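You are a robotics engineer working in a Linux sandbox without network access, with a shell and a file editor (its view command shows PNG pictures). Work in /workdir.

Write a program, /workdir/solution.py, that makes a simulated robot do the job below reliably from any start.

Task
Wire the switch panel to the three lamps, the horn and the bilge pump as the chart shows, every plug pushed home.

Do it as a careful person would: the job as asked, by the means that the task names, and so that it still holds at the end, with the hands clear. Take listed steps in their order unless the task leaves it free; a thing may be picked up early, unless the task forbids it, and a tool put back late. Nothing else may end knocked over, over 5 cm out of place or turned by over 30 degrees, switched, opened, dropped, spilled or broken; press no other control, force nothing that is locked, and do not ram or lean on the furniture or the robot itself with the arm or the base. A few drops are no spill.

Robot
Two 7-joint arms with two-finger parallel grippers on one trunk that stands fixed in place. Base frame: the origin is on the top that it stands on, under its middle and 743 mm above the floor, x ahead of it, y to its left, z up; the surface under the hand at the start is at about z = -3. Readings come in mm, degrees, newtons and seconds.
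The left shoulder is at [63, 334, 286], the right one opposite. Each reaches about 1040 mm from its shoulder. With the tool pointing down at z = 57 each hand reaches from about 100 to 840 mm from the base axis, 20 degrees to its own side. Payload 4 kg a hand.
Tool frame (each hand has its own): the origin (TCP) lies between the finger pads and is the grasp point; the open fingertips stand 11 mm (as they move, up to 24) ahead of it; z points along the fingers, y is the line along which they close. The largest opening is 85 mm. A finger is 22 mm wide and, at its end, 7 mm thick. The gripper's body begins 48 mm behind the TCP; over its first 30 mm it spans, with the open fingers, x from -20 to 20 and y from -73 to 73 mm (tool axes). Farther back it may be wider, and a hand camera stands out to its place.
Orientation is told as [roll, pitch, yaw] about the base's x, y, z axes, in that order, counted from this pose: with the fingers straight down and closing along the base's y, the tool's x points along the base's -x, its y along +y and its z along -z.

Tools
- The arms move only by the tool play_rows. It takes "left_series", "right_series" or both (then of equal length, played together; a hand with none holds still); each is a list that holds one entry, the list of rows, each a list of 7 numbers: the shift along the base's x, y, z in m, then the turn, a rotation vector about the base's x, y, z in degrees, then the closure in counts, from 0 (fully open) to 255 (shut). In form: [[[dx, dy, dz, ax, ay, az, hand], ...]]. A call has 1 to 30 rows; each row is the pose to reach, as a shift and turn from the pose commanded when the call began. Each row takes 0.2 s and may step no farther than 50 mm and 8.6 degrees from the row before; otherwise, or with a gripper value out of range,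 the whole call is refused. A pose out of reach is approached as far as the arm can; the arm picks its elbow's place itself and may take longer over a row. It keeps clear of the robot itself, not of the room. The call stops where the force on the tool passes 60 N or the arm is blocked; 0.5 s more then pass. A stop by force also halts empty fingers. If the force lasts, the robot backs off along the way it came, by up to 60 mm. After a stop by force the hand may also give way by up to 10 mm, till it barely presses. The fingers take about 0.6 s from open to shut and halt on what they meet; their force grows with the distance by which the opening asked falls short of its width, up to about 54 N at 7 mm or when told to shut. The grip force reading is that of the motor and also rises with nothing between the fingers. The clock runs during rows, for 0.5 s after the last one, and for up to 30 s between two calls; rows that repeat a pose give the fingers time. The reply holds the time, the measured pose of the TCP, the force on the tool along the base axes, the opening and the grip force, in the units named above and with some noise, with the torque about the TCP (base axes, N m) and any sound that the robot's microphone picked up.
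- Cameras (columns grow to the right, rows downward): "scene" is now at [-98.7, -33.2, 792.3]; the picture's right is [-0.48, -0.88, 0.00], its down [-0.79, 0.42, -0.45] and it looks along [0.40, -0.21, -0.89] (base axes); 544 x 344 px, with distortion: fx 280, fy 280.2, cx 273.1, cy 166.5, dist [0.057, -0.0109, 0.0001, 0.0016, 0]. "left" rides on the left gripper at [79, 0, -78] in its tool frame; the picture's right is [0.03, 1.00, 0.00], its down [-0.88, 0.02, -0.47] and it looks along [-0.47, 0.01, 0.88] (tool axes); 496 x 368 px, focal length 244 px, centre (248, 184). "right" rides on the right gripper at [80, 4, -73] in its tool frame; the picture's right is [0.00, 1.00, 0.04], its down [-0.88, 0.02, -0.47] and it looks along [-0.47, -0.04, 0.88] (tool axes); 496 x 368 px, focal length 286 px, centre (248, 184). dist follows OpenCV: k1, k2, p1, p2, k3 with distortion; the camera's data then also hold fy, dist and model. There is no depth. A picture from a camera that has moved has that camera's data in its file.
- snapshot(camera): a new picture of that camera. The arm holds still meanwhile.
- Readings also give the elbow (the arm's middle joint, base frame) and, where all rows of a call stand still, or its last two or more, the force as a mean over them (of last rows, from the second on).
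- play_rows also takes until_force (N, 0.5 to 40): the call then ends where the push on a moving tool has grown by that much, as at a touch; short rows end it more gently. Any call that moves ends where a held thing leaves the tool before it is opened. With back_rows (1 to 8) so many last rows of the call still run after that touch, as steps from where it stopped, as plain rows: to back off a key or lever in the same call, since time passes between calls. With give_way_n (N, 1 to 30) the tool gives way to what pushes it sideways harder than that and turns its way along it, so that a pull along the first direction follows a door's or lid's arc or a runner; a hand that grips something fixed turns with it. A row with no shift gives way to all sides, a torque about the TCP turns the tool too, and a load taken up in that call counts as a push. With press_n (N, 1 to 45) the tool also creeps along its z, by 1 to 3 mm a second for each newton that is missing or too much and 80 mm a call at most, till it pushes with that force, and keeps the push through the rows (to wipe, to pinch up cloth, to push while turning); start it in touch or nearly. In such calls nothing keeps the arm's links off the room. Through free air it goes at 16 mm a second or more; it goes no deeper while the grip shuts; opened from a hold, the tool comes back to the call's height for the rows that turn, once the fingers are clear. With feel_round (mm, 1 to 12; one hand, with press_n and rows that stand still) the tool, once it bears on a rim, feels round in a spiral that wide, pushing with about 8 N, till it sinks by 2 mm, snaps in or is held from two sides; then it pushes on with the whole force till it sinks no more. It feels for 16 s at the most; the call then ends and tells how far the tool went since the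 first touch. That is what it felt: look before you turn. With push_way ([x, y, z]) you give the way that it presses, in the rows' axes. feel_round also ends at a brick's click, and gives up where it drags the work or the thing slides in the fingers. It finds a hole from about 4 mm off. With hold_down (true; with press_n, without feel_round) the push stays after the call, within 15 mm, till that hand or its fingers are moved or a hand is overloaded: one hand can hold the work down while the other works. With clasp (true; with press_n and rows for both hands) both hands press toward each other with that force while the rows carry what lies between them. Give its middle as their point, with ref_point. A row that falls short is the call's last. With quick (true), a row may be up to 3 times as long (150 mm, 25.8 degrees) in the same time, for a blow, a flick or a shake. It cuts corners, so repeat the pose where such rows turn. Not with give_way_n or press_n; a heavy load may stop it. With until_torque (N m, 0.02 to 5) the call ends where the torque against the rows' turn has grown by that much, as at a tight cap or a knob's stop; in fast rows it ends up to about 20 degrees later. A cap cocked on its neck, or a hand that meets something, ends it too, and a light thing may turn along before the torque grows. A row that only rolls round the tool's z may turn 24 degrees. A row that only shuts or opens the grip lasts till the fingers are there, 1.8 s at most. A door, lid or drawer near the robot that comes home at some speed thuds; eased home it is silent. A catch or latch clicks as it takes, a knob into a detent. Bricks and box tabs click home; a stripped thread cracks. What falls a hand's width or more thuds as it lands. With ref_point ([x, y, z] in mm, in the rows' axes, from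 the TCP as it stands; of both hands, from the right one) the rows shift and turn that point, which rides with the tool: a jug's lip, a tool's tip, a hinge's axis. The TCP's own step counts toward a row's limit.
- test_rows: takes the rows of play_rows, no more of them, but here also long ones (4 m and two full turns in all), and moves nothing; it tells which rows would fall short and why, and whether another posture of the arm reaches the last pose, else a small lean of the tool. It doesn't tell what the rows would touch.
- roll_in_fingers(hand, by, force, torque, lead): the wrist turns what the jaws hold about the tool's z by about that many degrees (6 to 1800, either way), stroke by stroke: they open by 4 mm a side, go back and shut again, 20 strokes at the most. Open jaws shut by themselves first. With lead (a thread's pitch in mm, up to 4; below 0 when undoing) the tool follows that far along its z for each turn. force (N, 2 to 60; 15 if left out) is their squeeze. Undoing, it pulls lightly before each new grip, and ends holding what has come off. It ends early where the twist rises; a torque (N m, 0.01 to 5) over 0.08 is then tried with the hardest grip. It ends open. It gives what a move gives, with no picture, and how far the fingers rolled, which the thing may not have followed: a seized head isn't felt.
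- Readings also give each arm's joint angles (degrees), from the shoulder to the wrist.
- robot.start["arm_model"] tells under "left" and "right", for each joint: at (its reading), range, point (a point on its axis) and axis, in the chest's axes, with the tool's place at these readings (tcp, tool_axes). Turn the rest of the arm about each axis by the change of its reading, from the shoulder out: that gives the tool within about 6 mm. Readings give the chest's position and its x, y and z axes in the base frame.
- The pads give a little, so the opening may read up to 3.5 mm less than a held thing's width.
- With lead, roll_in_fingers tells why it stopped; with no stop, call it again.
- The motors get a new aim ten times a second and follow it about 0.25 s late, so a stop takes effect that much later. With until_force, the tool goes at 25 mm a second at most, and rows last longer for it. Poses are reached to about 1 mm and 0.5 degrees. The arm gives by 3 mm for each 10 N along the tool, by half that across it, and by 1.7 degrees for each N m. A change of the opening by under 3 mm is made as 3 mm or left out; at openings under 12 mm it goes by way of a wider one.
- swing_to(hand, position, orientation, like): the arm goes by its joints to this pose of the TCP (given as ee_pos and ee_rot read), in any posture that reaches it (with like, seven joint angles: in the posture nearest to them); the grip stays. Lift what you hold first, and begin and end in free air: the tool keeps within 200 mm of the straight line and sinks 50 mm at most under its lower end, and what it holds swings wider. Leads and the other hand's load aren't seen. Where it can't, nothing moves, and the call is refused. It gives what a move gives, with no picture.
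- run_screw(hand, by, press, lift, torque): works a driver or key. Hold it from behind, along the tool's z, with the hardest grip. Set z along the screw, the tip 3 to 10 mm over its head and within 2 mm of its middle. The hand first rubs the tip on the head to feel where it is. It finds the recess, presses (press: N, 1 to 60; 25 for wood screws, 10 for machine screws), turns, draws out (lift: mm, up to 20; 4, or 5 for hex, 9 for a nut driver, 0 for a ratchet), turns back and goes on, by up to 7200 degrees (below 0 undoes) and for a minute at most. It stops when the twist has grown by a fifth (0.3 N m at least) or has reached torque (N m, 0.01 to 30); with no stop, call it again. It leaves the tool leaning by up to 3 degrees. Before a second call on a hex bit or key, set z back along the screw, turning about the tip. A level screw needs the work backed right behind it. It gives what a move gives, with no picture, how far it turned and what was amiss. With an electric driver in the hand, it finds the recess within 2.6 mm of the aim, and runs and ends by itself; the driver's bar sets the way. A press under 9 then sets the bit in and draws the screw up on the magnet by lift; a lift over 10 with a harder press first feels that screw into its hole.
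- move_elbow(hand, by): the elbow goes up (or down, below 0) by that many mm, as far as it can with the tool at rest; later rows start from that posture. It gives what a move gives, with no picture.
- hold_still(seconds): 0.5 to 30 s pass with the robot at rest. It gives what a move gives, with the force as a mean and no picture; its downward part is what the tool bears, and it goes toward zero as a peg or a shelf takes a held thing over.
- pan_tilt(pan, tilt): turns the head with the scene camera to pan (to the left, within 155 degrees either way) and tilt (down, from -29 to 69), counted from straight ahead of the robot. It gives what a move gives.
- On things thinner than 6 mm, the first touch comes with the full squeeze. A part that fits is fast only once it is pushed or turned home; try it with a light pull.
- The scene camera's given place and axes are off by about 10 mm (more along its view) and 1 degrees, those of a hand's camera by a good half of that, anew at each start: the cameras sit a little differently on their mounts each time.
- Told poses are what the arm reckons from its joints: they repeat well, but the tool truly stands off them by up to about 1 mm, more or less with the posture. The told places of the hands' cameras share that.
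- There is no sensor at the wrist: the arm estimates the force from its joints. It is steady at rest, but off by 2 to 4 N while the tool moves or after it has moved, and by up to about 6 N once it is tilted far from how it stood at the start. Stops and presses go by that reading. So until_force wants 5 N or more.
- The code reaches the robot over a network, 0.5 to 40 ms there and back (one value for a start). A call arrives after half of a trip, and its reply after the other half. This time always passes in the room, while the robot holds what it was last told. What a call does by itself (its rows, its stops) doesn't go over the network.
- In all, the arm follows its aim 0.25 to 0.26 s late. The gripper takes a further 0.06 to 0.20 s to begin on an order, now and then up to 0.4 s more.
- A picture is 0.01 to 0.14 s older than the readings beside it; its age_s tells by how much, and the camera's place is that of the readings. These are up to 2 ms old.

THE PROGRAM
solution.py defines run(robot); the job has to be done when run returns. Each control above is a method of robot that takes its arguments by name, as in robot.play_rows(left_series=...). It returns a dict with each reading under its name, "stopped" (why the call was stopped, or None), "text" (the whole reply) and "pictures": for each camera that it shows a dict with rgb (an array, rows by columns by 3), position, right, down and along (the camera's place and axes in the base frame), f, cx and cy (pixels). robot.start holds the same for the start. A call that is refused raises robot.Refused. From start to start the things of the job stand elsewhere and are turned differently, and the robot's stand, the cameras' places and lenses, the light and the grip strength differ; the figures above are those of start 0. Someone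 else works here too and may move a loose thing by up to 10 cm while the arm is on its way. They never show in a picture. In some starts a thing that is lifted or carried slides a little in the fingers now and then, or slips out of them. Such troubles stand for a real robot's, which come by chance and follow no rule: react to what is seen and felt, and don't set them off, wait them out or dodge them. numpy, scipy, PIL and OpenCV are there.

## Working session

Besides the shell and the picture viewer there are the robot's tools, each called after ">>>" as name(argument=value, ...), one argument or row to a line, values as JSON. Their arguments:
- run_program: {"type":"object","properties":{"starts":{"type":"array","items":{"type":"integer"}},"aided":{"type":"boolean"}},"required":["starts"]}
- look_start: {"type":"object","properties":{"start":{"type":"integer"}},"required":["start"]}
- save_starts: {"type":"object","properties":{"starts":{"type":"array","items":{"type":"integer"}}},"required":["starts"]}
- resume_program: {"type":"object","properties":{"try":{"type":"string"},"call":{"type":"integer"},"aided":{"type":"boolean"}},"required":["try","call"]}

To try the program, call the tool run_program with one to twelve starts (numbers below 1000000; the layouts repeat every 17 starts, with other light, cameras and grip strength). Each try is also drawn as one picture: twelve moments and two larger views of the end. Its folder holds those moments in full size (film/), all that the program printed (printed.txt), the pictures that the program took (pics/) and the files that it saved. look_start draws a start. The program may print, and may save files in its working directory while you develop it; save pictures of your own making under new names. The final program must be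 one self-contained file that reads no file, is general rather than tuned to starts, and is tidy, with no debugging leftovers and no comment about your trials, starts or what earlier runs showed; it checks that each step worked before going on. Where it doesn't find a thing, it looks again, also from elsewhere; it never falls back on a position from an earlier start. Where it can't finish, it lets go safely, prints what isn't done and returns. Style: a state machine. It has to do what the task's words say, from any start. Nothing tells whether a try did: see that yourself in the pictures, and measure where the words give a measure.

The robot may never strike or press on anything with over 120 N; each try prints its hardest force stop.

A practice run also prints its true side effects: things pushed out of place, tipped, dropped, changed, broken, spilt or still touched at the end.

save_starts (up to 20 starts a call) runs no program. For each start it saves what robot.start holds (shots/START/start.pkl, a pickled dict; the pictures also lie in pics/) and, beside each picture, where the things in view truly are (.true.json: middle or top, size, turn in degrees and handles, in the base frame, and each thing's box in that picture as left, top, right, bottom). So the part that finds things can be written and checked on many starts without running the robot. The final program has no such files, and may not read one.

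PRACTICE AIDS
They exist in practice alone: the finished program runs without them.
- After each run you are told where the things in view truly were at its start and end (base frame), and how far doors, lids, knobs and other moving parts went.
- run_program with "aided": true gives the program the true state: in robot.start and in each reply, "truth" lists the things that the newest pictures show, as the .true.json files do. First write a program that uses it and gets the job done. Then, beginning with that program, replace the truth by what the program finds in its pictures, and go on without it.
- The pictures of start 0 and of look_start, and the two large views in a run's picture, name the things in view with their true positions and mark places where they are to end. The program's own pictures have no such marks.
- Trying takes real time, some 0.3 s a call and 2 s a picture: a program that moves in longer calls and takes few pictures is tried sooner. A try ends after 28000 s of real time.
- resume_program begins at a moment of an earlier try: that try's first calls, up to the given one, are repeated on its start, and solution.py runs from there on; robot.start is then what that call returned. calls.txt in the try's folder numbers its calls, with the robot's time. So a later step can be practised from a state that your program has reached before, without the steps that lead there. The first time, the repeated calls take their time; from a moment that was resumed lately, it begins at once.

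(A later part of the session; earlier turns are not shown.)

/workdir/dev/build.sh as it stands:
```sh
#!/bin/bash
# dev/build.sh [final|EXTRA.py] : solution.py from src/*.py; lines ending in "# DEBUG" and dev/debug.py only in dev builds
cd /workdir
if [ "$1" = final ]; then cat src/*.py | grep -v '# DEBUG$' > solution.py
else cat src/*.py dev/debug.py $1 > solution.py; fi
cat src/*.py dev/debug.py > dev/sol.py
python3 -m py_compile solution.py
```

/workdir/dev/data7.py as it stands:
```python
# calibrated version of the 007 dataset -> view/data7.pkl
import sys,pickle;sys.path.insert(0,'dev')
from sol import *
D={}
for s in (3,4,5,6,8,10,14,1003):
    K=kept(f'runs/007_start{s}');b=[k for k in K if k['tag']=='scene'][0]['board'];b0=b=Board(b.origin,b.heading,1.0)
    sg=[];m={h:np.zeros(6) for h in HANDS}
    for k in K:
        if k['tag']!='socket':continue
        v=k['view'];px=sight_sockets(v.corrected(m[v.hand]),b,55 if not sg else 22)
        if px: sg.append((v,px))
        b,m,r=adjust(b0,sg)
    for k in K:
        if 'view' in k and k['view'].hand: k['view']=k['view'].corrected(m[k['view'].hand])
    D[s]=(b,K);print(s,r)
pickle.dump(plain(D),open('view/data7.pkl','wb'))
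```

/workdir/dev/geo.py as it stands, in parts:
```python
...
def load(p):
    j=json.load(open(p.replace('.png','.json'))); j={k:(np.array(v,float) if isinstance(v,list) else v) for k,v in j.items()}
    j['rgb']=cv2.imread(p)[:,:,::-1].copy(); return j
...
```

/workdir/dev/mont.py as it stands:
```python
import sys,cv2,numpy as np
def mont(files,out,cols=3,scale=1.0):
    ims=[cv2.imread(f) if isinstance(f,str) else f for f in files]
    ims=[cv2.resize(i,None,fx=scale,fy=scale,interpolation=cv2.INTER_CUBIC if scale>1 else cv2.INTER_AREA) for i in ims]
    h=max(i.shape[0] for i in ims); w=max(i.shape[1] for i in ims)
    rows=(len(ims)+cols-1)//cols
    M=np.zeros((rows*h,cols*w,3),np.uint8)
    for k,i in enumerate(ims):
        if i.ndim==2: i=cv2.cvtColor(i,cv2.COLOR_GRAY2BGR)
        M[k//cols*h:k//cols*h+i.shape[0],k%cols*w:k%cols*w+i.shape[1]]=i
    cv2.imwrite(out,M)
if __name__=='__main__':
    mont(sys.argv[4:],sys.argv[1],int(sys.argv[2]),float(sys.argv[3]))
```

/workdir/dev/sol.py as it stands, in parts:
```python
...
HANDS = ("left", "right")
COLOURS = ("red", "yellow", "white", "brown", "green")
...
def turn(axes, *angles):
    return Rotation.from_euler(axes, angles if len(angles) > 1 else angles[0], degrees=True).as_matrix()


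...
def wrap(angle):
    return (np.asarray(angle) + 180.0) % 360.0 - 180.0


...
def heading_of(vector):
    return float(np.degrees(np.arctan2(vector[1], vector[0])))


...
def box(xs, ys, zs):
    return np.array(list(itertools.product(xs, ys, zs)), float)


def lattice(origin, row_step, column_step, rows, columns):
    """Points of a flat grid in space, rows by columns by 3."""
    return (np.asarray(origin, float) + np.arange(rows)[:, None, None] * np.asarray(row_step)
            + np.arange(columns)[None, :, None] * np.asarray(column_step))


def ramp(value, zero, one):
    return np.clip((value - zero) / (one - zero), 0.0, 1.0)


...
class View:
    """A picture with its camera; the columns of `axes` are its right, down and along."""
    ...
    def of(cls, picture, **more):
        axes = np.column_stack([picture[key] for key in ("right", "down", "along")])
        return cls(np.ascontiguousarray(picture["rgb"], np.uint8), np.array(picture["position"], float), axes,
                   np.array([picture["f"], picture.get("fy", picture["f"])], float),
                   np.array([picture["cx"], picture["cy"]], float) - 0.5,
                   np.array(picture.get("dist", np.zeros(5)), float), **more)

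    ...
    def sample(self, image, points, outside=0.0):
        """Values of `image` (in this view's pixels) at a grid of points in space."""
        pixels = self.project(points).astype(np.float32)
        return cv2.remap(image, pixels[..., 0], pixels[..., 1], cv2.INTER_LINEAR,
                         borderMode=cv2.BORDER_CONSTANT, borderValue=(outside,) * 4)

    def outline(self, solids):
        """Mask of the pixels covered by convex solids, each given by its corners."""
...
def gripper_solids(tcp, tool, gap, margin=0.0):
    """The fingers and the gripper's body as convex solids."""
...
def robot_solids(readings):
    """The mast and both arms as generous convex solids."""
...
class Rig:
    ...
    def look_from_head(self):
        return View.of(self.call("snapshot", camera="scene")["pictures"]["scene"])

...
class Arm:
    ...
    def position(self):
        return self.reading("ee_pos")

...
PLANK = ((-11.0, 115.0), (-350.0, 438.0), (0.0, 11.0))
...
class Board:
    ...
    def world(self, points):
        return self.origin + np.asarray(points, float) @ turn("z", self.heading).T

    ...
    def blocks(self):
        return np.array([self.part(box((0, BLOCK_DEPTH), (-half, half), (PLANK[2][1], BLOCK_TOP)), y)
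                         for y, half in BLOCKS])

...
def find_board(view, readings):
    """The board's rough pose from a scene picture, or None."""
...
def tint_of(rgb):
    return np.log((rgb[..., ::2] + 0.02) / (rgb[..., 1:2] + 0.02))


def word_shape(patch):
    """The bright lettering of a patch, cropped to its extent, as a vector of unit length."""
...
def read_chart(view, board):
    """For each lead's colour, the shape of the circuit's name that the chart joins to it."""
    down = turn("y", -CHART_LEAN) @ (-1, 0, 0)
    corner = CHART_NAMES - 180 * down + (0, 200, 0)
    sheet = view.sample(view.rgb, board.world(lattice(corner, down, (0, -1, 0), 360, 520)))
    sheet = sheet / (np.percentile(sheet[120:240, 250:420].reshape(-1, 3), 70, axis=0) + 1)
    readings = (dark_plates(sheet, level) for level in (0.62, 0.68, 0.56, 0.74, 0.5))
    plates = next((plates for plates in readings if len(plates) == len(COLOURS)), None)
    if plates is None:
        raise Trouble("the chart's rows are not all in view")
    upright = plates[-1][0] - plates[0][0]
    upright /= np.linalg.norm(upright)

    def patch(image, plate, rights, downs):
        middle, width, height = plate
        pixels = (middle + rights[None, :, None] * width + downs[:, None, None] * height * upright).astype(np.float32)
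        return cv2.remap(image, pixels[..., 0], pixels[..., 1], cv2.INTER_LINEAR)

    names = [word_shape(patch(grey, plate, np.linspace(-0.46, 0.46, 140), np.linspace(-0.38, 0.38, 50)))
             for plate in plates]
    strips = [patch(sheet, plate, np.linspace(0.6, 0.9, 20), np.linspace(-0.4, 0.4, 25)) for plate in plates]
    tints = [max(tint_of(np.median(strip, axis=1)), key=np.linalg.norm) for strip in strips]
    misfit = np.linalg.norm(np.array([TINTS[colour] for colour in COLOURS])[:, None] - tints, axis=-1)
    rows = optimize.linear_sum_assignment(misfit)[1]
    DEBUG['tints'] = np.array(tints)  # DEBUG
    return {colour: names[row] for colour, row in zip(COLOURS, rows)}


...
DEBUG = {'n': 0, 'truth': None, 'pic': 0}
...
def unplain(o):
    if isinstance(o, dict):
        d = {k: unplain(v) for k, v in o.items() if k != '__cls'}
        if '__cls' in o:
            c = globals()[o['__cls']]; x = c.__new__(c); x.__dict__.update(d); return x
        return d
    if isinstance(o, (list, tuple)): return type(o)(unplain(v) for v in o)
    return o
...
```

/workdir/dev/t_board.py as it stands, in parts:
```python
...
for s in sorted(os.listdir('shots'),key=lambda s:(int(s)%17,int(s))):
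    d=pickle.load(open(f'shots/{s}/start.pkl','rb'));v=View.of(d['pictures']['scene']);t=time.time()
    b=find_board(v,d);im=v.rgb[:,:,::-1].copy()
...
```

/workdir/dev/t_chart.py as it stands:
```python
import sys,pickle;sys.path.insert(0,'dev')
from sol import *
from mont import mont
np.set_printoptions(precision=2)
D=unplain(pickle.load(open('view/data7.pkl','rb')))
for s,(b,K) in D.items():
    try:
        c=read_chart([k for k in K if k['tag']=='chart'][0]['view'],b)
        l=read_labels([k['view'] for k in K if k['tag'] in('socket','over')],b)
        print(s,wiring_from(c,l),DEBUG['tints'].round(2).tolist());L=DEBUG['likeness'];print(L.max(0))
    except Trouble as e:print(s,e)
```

View /workdir/view/a.png

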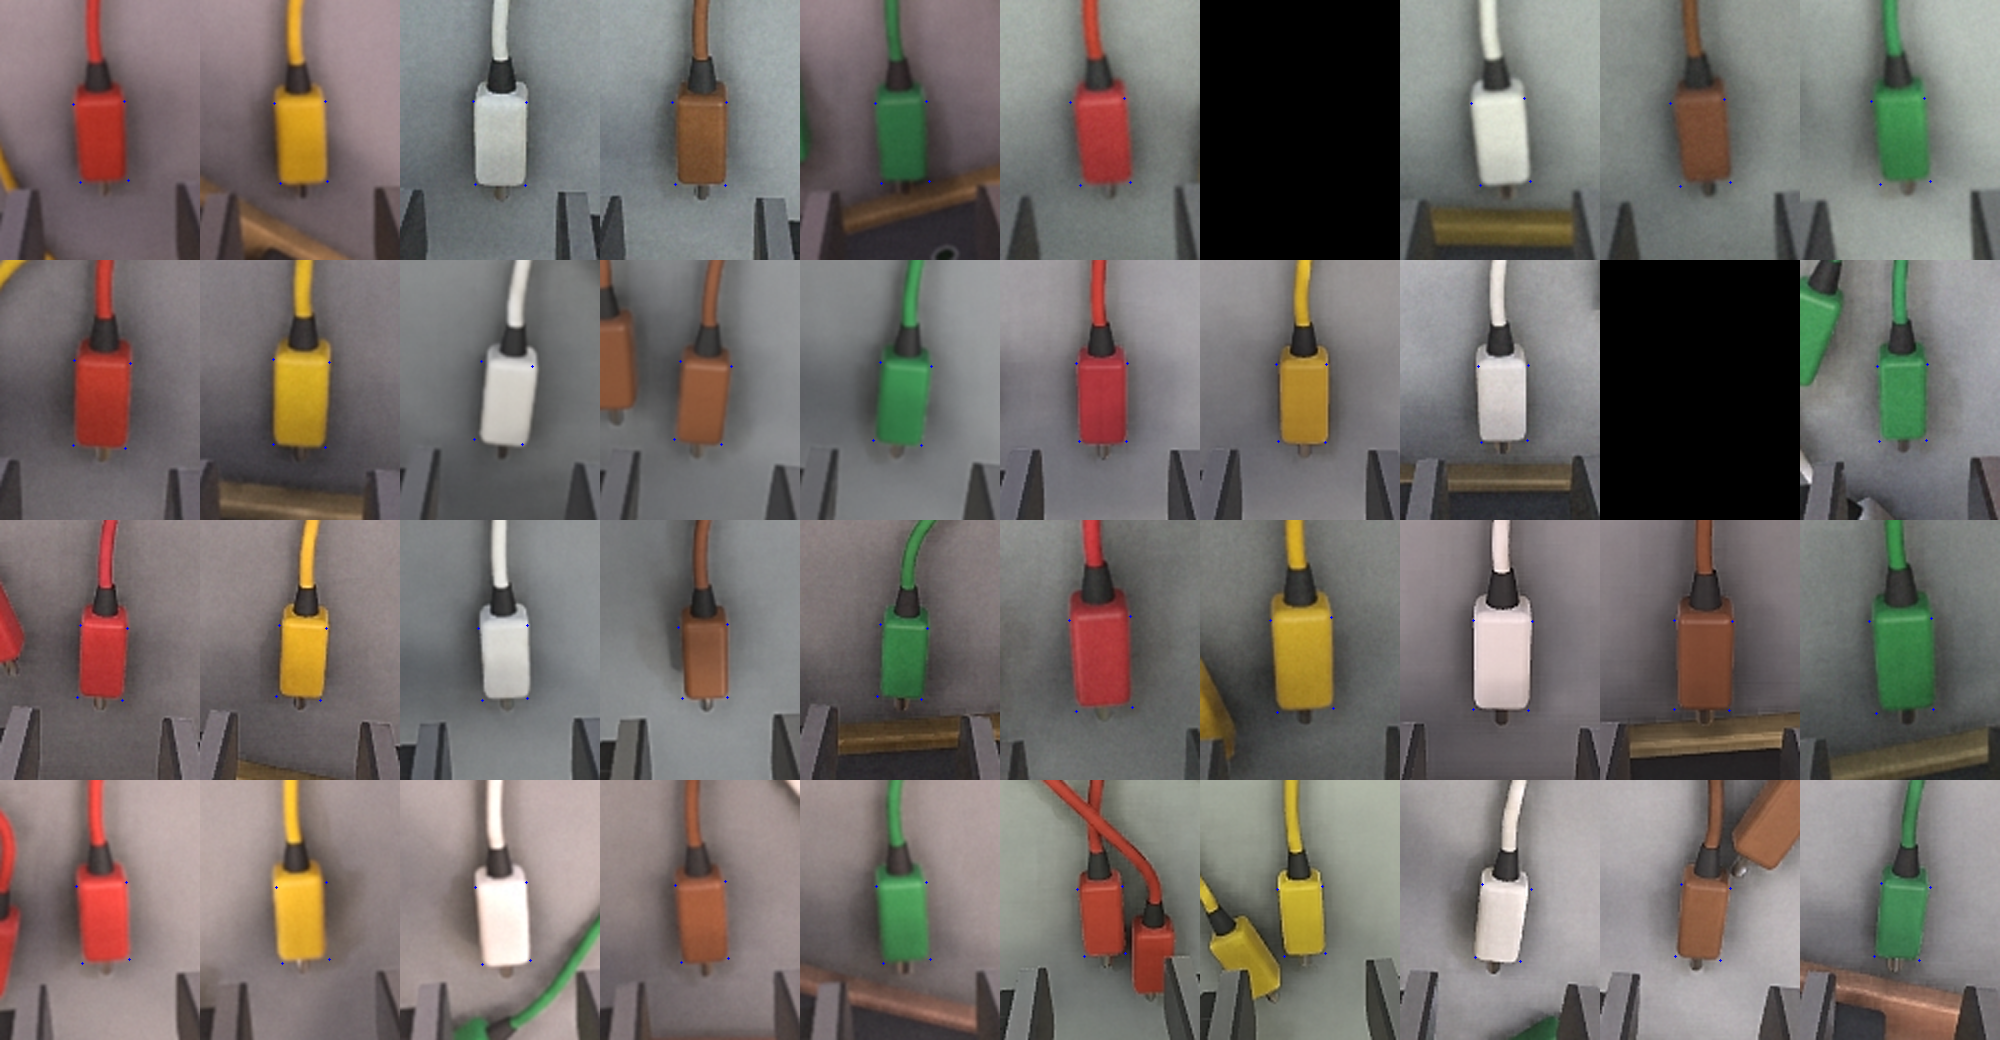

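```bash
cd /workdir && python3 - <<'E'
p='src/40_chart.py';s=open(p).read()
s=s.replace("    names = [word_shape(patch(grey,","    grey = sheet.mean(axis=-1)\n    names = [word_shape(patch(grey,")
open(p,'w').write(s)
E
dev/build.sh; python3 dev/t_chart.py | cut -c1-90
cat > dev/t_lay.py <<'E'
import sys,pickle;sys.path.insert(0,'dev')
from sol import *
from mont import mont
ims=[]
for s in range(17):
    d=pickle.load(open(f'shots/{s}/start.pkl','rb'));v=View.of(d['pictures']['scene']);b=find_board(v,d)
    g=b.world(lattice((20,480,6),(-1.4,0,0),(0,-1.4,0),290,640))
    im=v.sample(v.rgb,g)[...,::-1].copy();hid=v.sample(v.outline(robot_solids(d)).astype('f4'),g,1.)>0
    for h in HANDS:
        w=View.of(d['pictures'][h]);ok=hid&(w.sample(np.pad(np.ones((250,496),'f4'),((0,118),(0,0))),g)>0.99);im[ok]=w.sample(w.rgb,g)[...,::-1][ok]
    for (a,c),col in zip([(96,375),(48,285),(0,195),(-48,-195),(-96,-290)],[(0,0,255),(0,255,255),(255,255,255),(0,80,160),(0,200,0)]):
        for y in (a,c):cv2.rectangle(im,(int((480-y-8)/1.4),14),(int((480-y+8)/1.4),int(60/1.4)),col,1)
    cv2.putText(im,str(s),(5,280),0,1,(255,255,0),2);ims.append(im)
mont(ims,'view/a.png',3,1)
E
python3 dev/t_lay.py
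```

```text
3 {'red': (0, 5), 'yellow': (1, 6), 'white': (2, 7), 'brown': (3, 8), 'green': (4, 9)} [[1
[0.97 0.97 0.9  0.91 0.92 0.9  0.96 0.86 0.95 0.92]
4 {'red': (0, 5), 'yellow': (1, 6), 'white': (2, 7), 'brown': (3, 8), 'green': (4, 9)} [[0
[0.96 0.85 0.9  0.97 0.94 0.87 0.92 0.67 0.97 0.89]
5 {'red': (0, 5), 'yellow': (1, 6), 'white': (2, 7), 'brown': (3, 8), 'green': (4, 9)} [[1
[0.98 0.95 0.85 0.98 0.97 0.93 0.97 0.72 0.98 0.37]
6 {'red': (0, 5), 'yellow': (1, 6), 'white': (2, 7), 'brown': (3, 8), 'green': (4, 9)} [[1
[0.97 0.97 0.92 0.96 0.97 0.94 0.96 0.83 0.96 0.96]
8 {'red': (0, 5), 'yellow': (1, 6), 'white': (2, 7), 'brown': (3, 8), 'green': (4, 9)} [[0
[0.98 0.95 0.89 0.94 0.98 0.92 0.94 0.84 0.94 0.92]
10 {'red': (0, 5), 'yellow': (1, 6), 'white': (2, 7), 'brown': (3, 8), 'green': (4, 9)} [[
[0.92 0.98 0.93 0.97 0.98 0.95 0.95 0.76 0.95 0.99]
14 {'red': (0, 5), 'yellow': (1, 6), 'white': (2, 7), 'brown': (3, 8), 'green': (4, 9)} [[
[0.97 0.98 0.96 0.97 0.97 0.97 0.93 0.91 0.96 0.96]
1003 {'red': (0, 5), 'yellow': (1, 6), 'white': (2, 7), 'brown': (3, 8), 'green': (4, 9)} 
[0.97 0.95 0.9  0.96 0.98 0.92 0.95 0.74 0.95 0.97]
```

View /workdir/view/a.png

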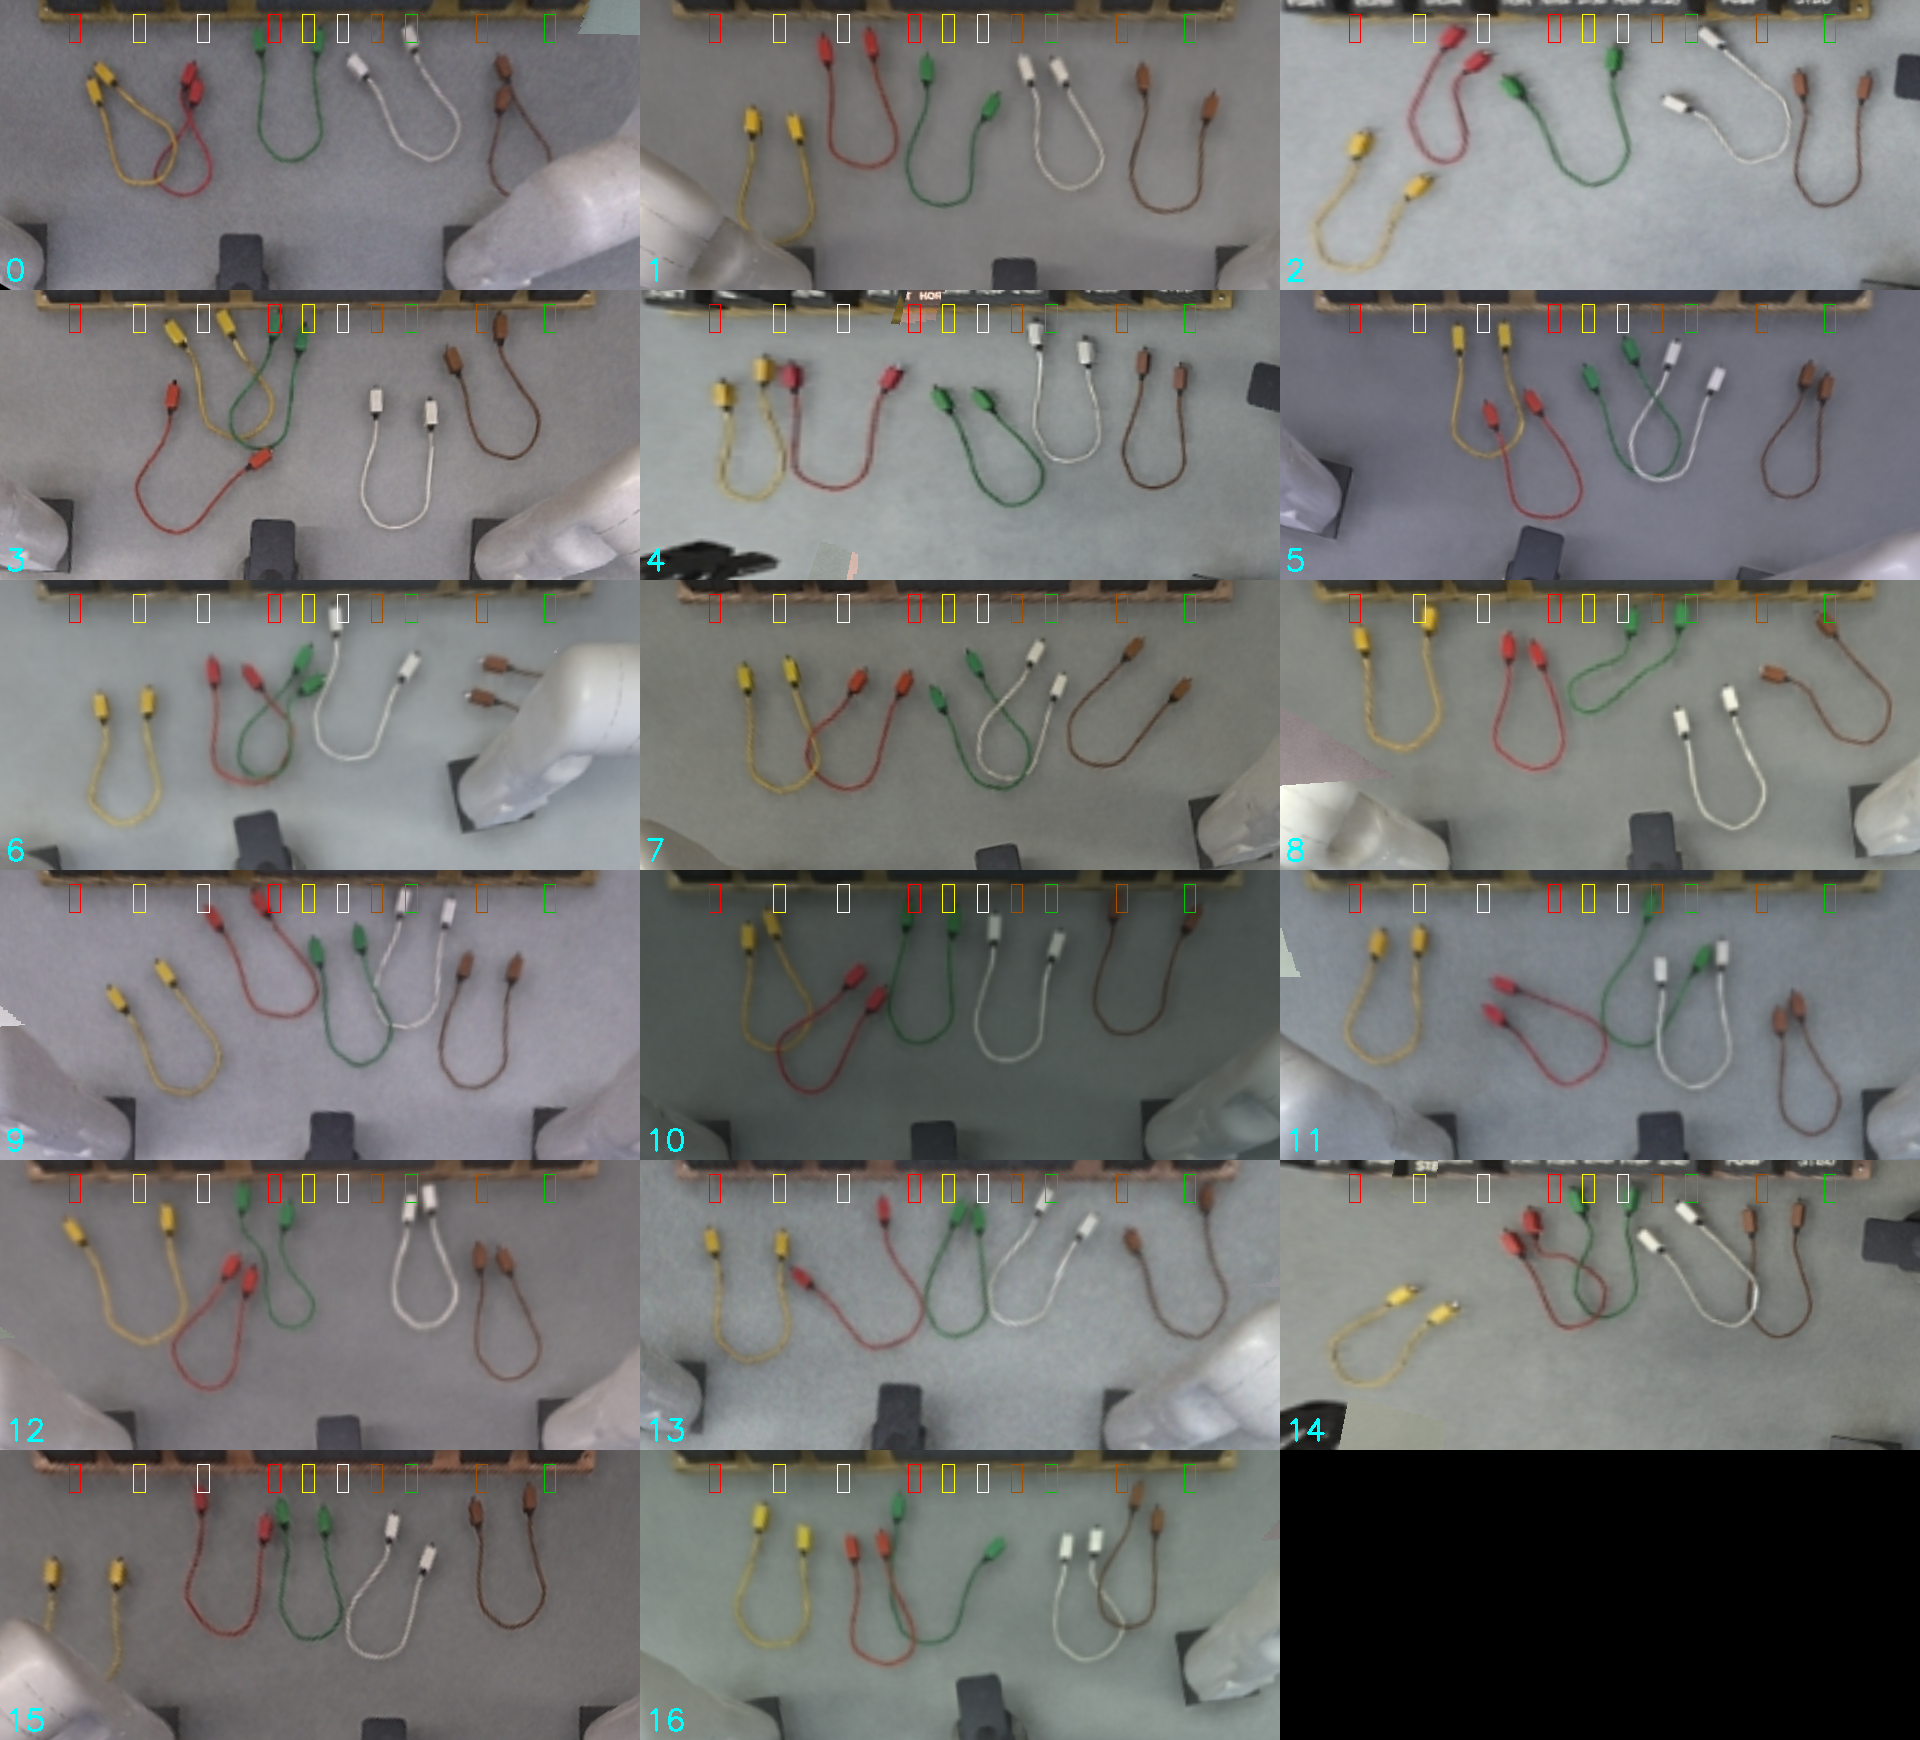

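```bash
cd /workdir
cat > dev/t_col.py <<'E'
import sys,pickle;sys.path.insert(0,'dev')
from sol import *
D=unplain(pickle.load(open('view/data7.pkl','rb')))
for s,(b,K) in D.items():
    read_chart([k for k in K if k['tag']=='chart'][0]['view'],b)
    print(s,'chart',[int(heading_of(t)) for t in DEBUG['tints']])
    for h in HANDS:
        R={c:[] for c in COLOURS+('boot','plank')}
        for k in K:
            if k['tag'] not in('over','close') or k['view'].hand!=h:continue
            v=k['view'];hid=v.outline(gripper_solids(v.tcp,v.tool,v.gap,2))
            tab=np.median(v.rgb[v.outline([b.world(box((-300,-40),(-330,420),(0,)))])&~hid],axis=0);bal=(v.rgb/tab).astype('f4');bal[hid]=np.nan
            x=v.sample(bal,b.world(lattice((-6,-300,11),(0,10,0),(1,0,0),70,1)),np.nan).reshape(-1,3)
            if np.isfinite(x).any():R['plank'].append(np.nanmedian(x,0))
            for t in K[1]['things']:
                if 'plug' not in t['name']:continue
                P=np.array(t['centre'])+np.array([[(-5,0,7),(5,0,7),(-19,0,3)]])@turn('z',t['yaw']+90).T
                x=v.sample(bal,P,np.nan)[0]
                if np.isfinite(x).all():R[t['name'].split()[0]].append(x[:2].mean(0));R['boot'].append(x[2])
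        o=''
        for c,x in R.items():
            if not x:continue
            x=np.array(x);T=tint_of(x);hu=np.degrees(np.arctan2(T[:,1],T[:,0]));sa=np.linalg.norm(T,axis=1);g=x.mean(1)
            o+=f' {c[:2]} '+(f'h{hu.min():.0f}..{hu.max():.0f} s{sa.min():.1f}..{sa.max():.1f}' if c not in('white','boot') else f's{sa.max():.2f} v{g.min():.2f}..{g.max():.2f}')
        if o:print('  ',h[0],o)
E
python3 dev/t_col.py
```

```text
3 chart [-2, -83, 148, -31, -149]
   l  re h-16..-12 s0.7..1.1 ye h-85..-84 s1.6..1.8 wh s0.05 v1.38..1.41 br h-48..-47 s0.6..0.7 gr h-152..-148 s1.0..1.1 bo s0.29 v0.28..0.54 pl h-66..-58 s0.2..0.4
   r  ye h-85..-85 s1.8..1.8 wh s0.05 v1.12..1.43 br h-50..-42 s0.6..0.7 gr h-153..-149 s0.9..1.0 bo s0.15 v0.25..0.46 pl h-70..-64 s0.4..0.5
4 chart [-5, -84, 115, -35, -150]
   l  re h-1..3 s0.9..1.1 ye h-82..-81 s1.0..1.2 wh s0.05 v1.04..1.31 br h-36..-31 s0.5..0.6 gr h-145..-141 s0.7..0.9 bo s0.09 v0.27..0.42 pl h-76..-70 s0.5..0.6
5 chart [-14, -86, 148, -43, -154]
   l  re h-16..-12 s0.8..1.1 ye h-85..-83 s1.4..1.7 wh s0.06 v1.51..1.56 br h-45..-45 s0.6..0.6 gr h-150..-148 s0.8..1.0 bo s0.21 v0.33..0.72 pl h-68..-65 s0.3..0.4
   r  re h-5..-5 s1.0..1.0 wh s0.06 v1.33..1.58 br h-41..-38 s0.6..0.6 gr h-148..-145 s0.9..1.0 bo s0.04 v0.29..0.66 pl h-65..-60 s0.4..0.4
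6 chart [-14, -85, 136, -42, -153]
   l  re h3..6 s0.9..1.1 ye h-80..-77 s0.8..1.1 wh s0.04 v1.29..1.33 br h-29..-27 s0.4..0.5 gr h-143..-141 s0.8..1.0 bo s0.22 v0.28..0.38 pl h-63..-57 s0.1..0.3
   r  re h-2..-0 s0.9..1.0 wh s0.04 v1.19..1.37 br h-39..-30 s0.4..0.5 gr h-146..-141 s0.6..0.9 bo s0.06 v0.29..0.41 pl h-66..-56 s0.2..0.3
8 chart [-4, -84, 166, -33, -148]
   l  re h-4..-1 s1.0..1.1 ye h-83..-81 s1.4..1.6 wh s0.04 v1.62..1.67 br h-37..-37 s0.5..0.6 gr h-147..-145 s1.0..1.1 bo s0.25 v0.36..0.68 pl h-71..-67 s0.5..0.5
   r  wh s0.04 v1.32..1.62 br h-44..-39 s0.5..0.7 gr h-148..-146 s1.1..1.2 bo s0.07 v0.29..0.47 pl h-72..-70 s0.5..0.6
10 chart [8, -81, 136, -25, -145]
   l  re h2..4 s0.8..1.1 ye h-81..-79 s1.1..1.2 wh s0.03 v1.52..1.56 br h-36..-36 s0.6..0.6 gr h-145..-143 s0.9..1.0 bo s0.20 v0.30..0.46 pl h-77..-68 s0.3..0.4
   r  wh s0.05 v1.45..1.62 br h-41..-38 s0.6..0.6 gr h-146..-145 s0.9..1.0 bo s0.04 v0.35..0.48 pl h-72..-69 s0.3..0.4
14 chart [-7, -88, 161, -37, -149]
   l  re h-8..-5 s0.8..1.1 ye h-98..-82 s0.7..1.3 wh s0.11 v1.23..1.70 br h-41..-37 s0.5..0.6 gr h-148..-146 s0.9..1.0 bo s0.65 v0.28..1.01 pl h-32..-21 s0.1..0.3
1003 chart [-12, -86, -114, -41, -154]
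   l  re h-15..-13 s0.8..1.0 ye h-84..-82 s1.0..1.3 wh s0.05 v1.23..1.30 br h-44..-43 s0.5..0.5 gr h-150..-148 s0.8..0.9 bo s0.14 v0.25..0.43 pl h-38..-34 s0.3..0.3
   r  re h-10..-9 s0.8..0.9 wh s0.06 v0.97..1.42 br h-41..-40 s0.5..0.5 gr h-148..-147 s0.8..0.8 bo s0.05 v0.31..0.43 pl h-34..-29 s0.3..0.3
```

```bash
cd /workdir && cat > src/50_leads.py <<'E'


# ---------------------------------------------------------------------------- the leads

# A plug at its nominal size. Its frame has its origin in the body's middle and x along the pin.
BODY_END, BODY_HALF, PIN_END, BOOT_END, CORD_RADIUS = 14.0, 7.7, 24.0, -25.0, 2.5
HUES = {"red": -6.0, "brown": -39.0, "yellow": -82.0, "green": -147.0}


class Sight:
    """A hand camera's view, sorted into maps of the leads' colours and of what is dark; NaN where hidden."""

    def __init__(self, view, board, hue_shift=0.0):
        self.view = view
        rgb = cv2.GaussianBlur(view.rgb.astype(np.float32), (0, 0), 0.6)
        self.hidden = view.outline(gripper_solids(view.tcp, view.tool, view.gap, 0.5)[1:])
        on_board = view.outline([board.world(box((PLANK[0][0] - 1, 600), PLANK[1], PLANK[2])), *board.blocks()])
        self.table = view.outline([board.world(box((-300, -20), (-340, 430), (0,)))]) & ~self.hidden
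        rgb /= np.median(rgb[self.table if self.table.sum() > 500 else ~self.hidden], axis=0)
        tint = tint_of(rgb)
        self.hue = np.degrees(np.arctan2(tint[..., 1], tint[..., 0]))
        self.vividness = np.linalg.norm(tint, axis=-1) * ramp(rgb.max(axis=-1), 0.25, 0.45)
        grey = rgb.mean(axis=-1)
        bare = ((self.vividness < 0.13) & (grey > 0.55) & ~self.hidden & ~on_board).astype(np.float32)
        around = (cv2.blur(grey * bare, (45, 45)) + 1e-3) / (cv2.blur(bare, (45, 45)) + 1e-3)
        window = 2 * int(min(28 * view.focal[0] / (view.position[2] - board.origin[2]), 60)) + 1
        level = cv2.medianBlur(np.clip(160 * np.where(bare > 0, grey, around), 1, 255).astype(np.uint8), window)
        self.shade = grey * 160 / level
        self.on_board = on_board
        self.sort(hue_shift)

    def sort(self, hue_shift):
        hues = np.array(list(HUES.values())) + hue_shift * np.array([1.0, 0.9, 0.4, 0.4])
        off = np.abs(wrap(self.hue[..., None] - hues))
        vivid = (off.min(axis=-1) < 30) * self.vividness
        self.maps = {colour: (off.argmin(axis=-1) == index) * ramp(vivid, *span) for index, (colour, span)
                     in enumerate(zip(HUES, ((0.2, 0.6), (0.14, 0.34), (0.25, 0.75), (0.18, 0.5))))}
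        neutral = ramp(self.vividness, 0.24, 0.12)
        self.maps["white"] = ramp(self.shade, 1.05, 1.2) * neutral
        self.maps["dark"] = ramp(self.shade, 0.75, 0.52) * ramp(self.vividness, 0.5, 0.25)
        self.maps["taken"] = np.max(list(self.maps.values()), axis=0) * ~self.on_board
        self.maps = {name: np.where(self.hidden, np.nan, image).astype(np.float32) for name, image in self.maps.items()}

    def at(self, name, points):
        flat = points.reshape(-1, points.shape[-2], 3)
        return self.view.sample(self.maps[name], flat, np.nan).reshape(points.shape[:-1])


def hue_shift_of(sights):
    """How far the red and the brown lead lie off their nominal hues."""
    hues = np.concatenate([sight.hue[sight.table & (sight.vividness > 0.35)] for sight in sights])
    return max(np.arange(-16.0, 17.0), key=lambda shift: -0.01 * abs(shift) + sum(
        np.sqrt(np.exp(-((hues - HUES[colour] - shift) / 7) ** 2).sum()) for colour in ("red", "brown")))
E
dev/build.sh; cat > dev/t_sight.py <<'E'
import sys,pickle,time;sys.path.insert(0,'dev')
from sol import *
from mont import mont
BGR=dict(red=(0,0,255),yellow=(0,255,255),white=(255,255,255),brown=(0,90,180),green=(0,200,0),dark=(200,60,0))
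def show(S):
    im=sum(np.nan_to_num(S.maps[c])[...,None]*np.array(k) for c,k in BGR.items());im[S.hidden]=60
    return np.clip(im,0,255).astype('u1')
if __name__=='__main__':
  D=unplain(pickle.load(open('view/data7.pkl','rb')))
  ims=[]
  for s in (4,6,14,1003):
    b,K=D[s];t=time.time();O=[Sight(k['view'],b) for k in K if k['tag']=='over' and k['view'].hand=='left'];sh=hue_shift_of(O);print(s,sh,time.time()-t)
    o=[k for k in K if k['tag']=='over' and k['y']==45][0]['view'];c=[k for k in K if k['tag']=='close' and 'white' in k['plug']['name']][-1]['view']
    for v in (o,c): ims+=[v.rgb[...,::-1],show(Sight(v,b,sh))]
  mont(ims,'view/a.png',4,1)
E
python3 dev/t_sight.py
```

```text
4 3.0 0.15054583549499512
6 8.0 0.08935284614562988
14 2.0 0.126678466796875
1003 -4.0 0.08618569374084473
```

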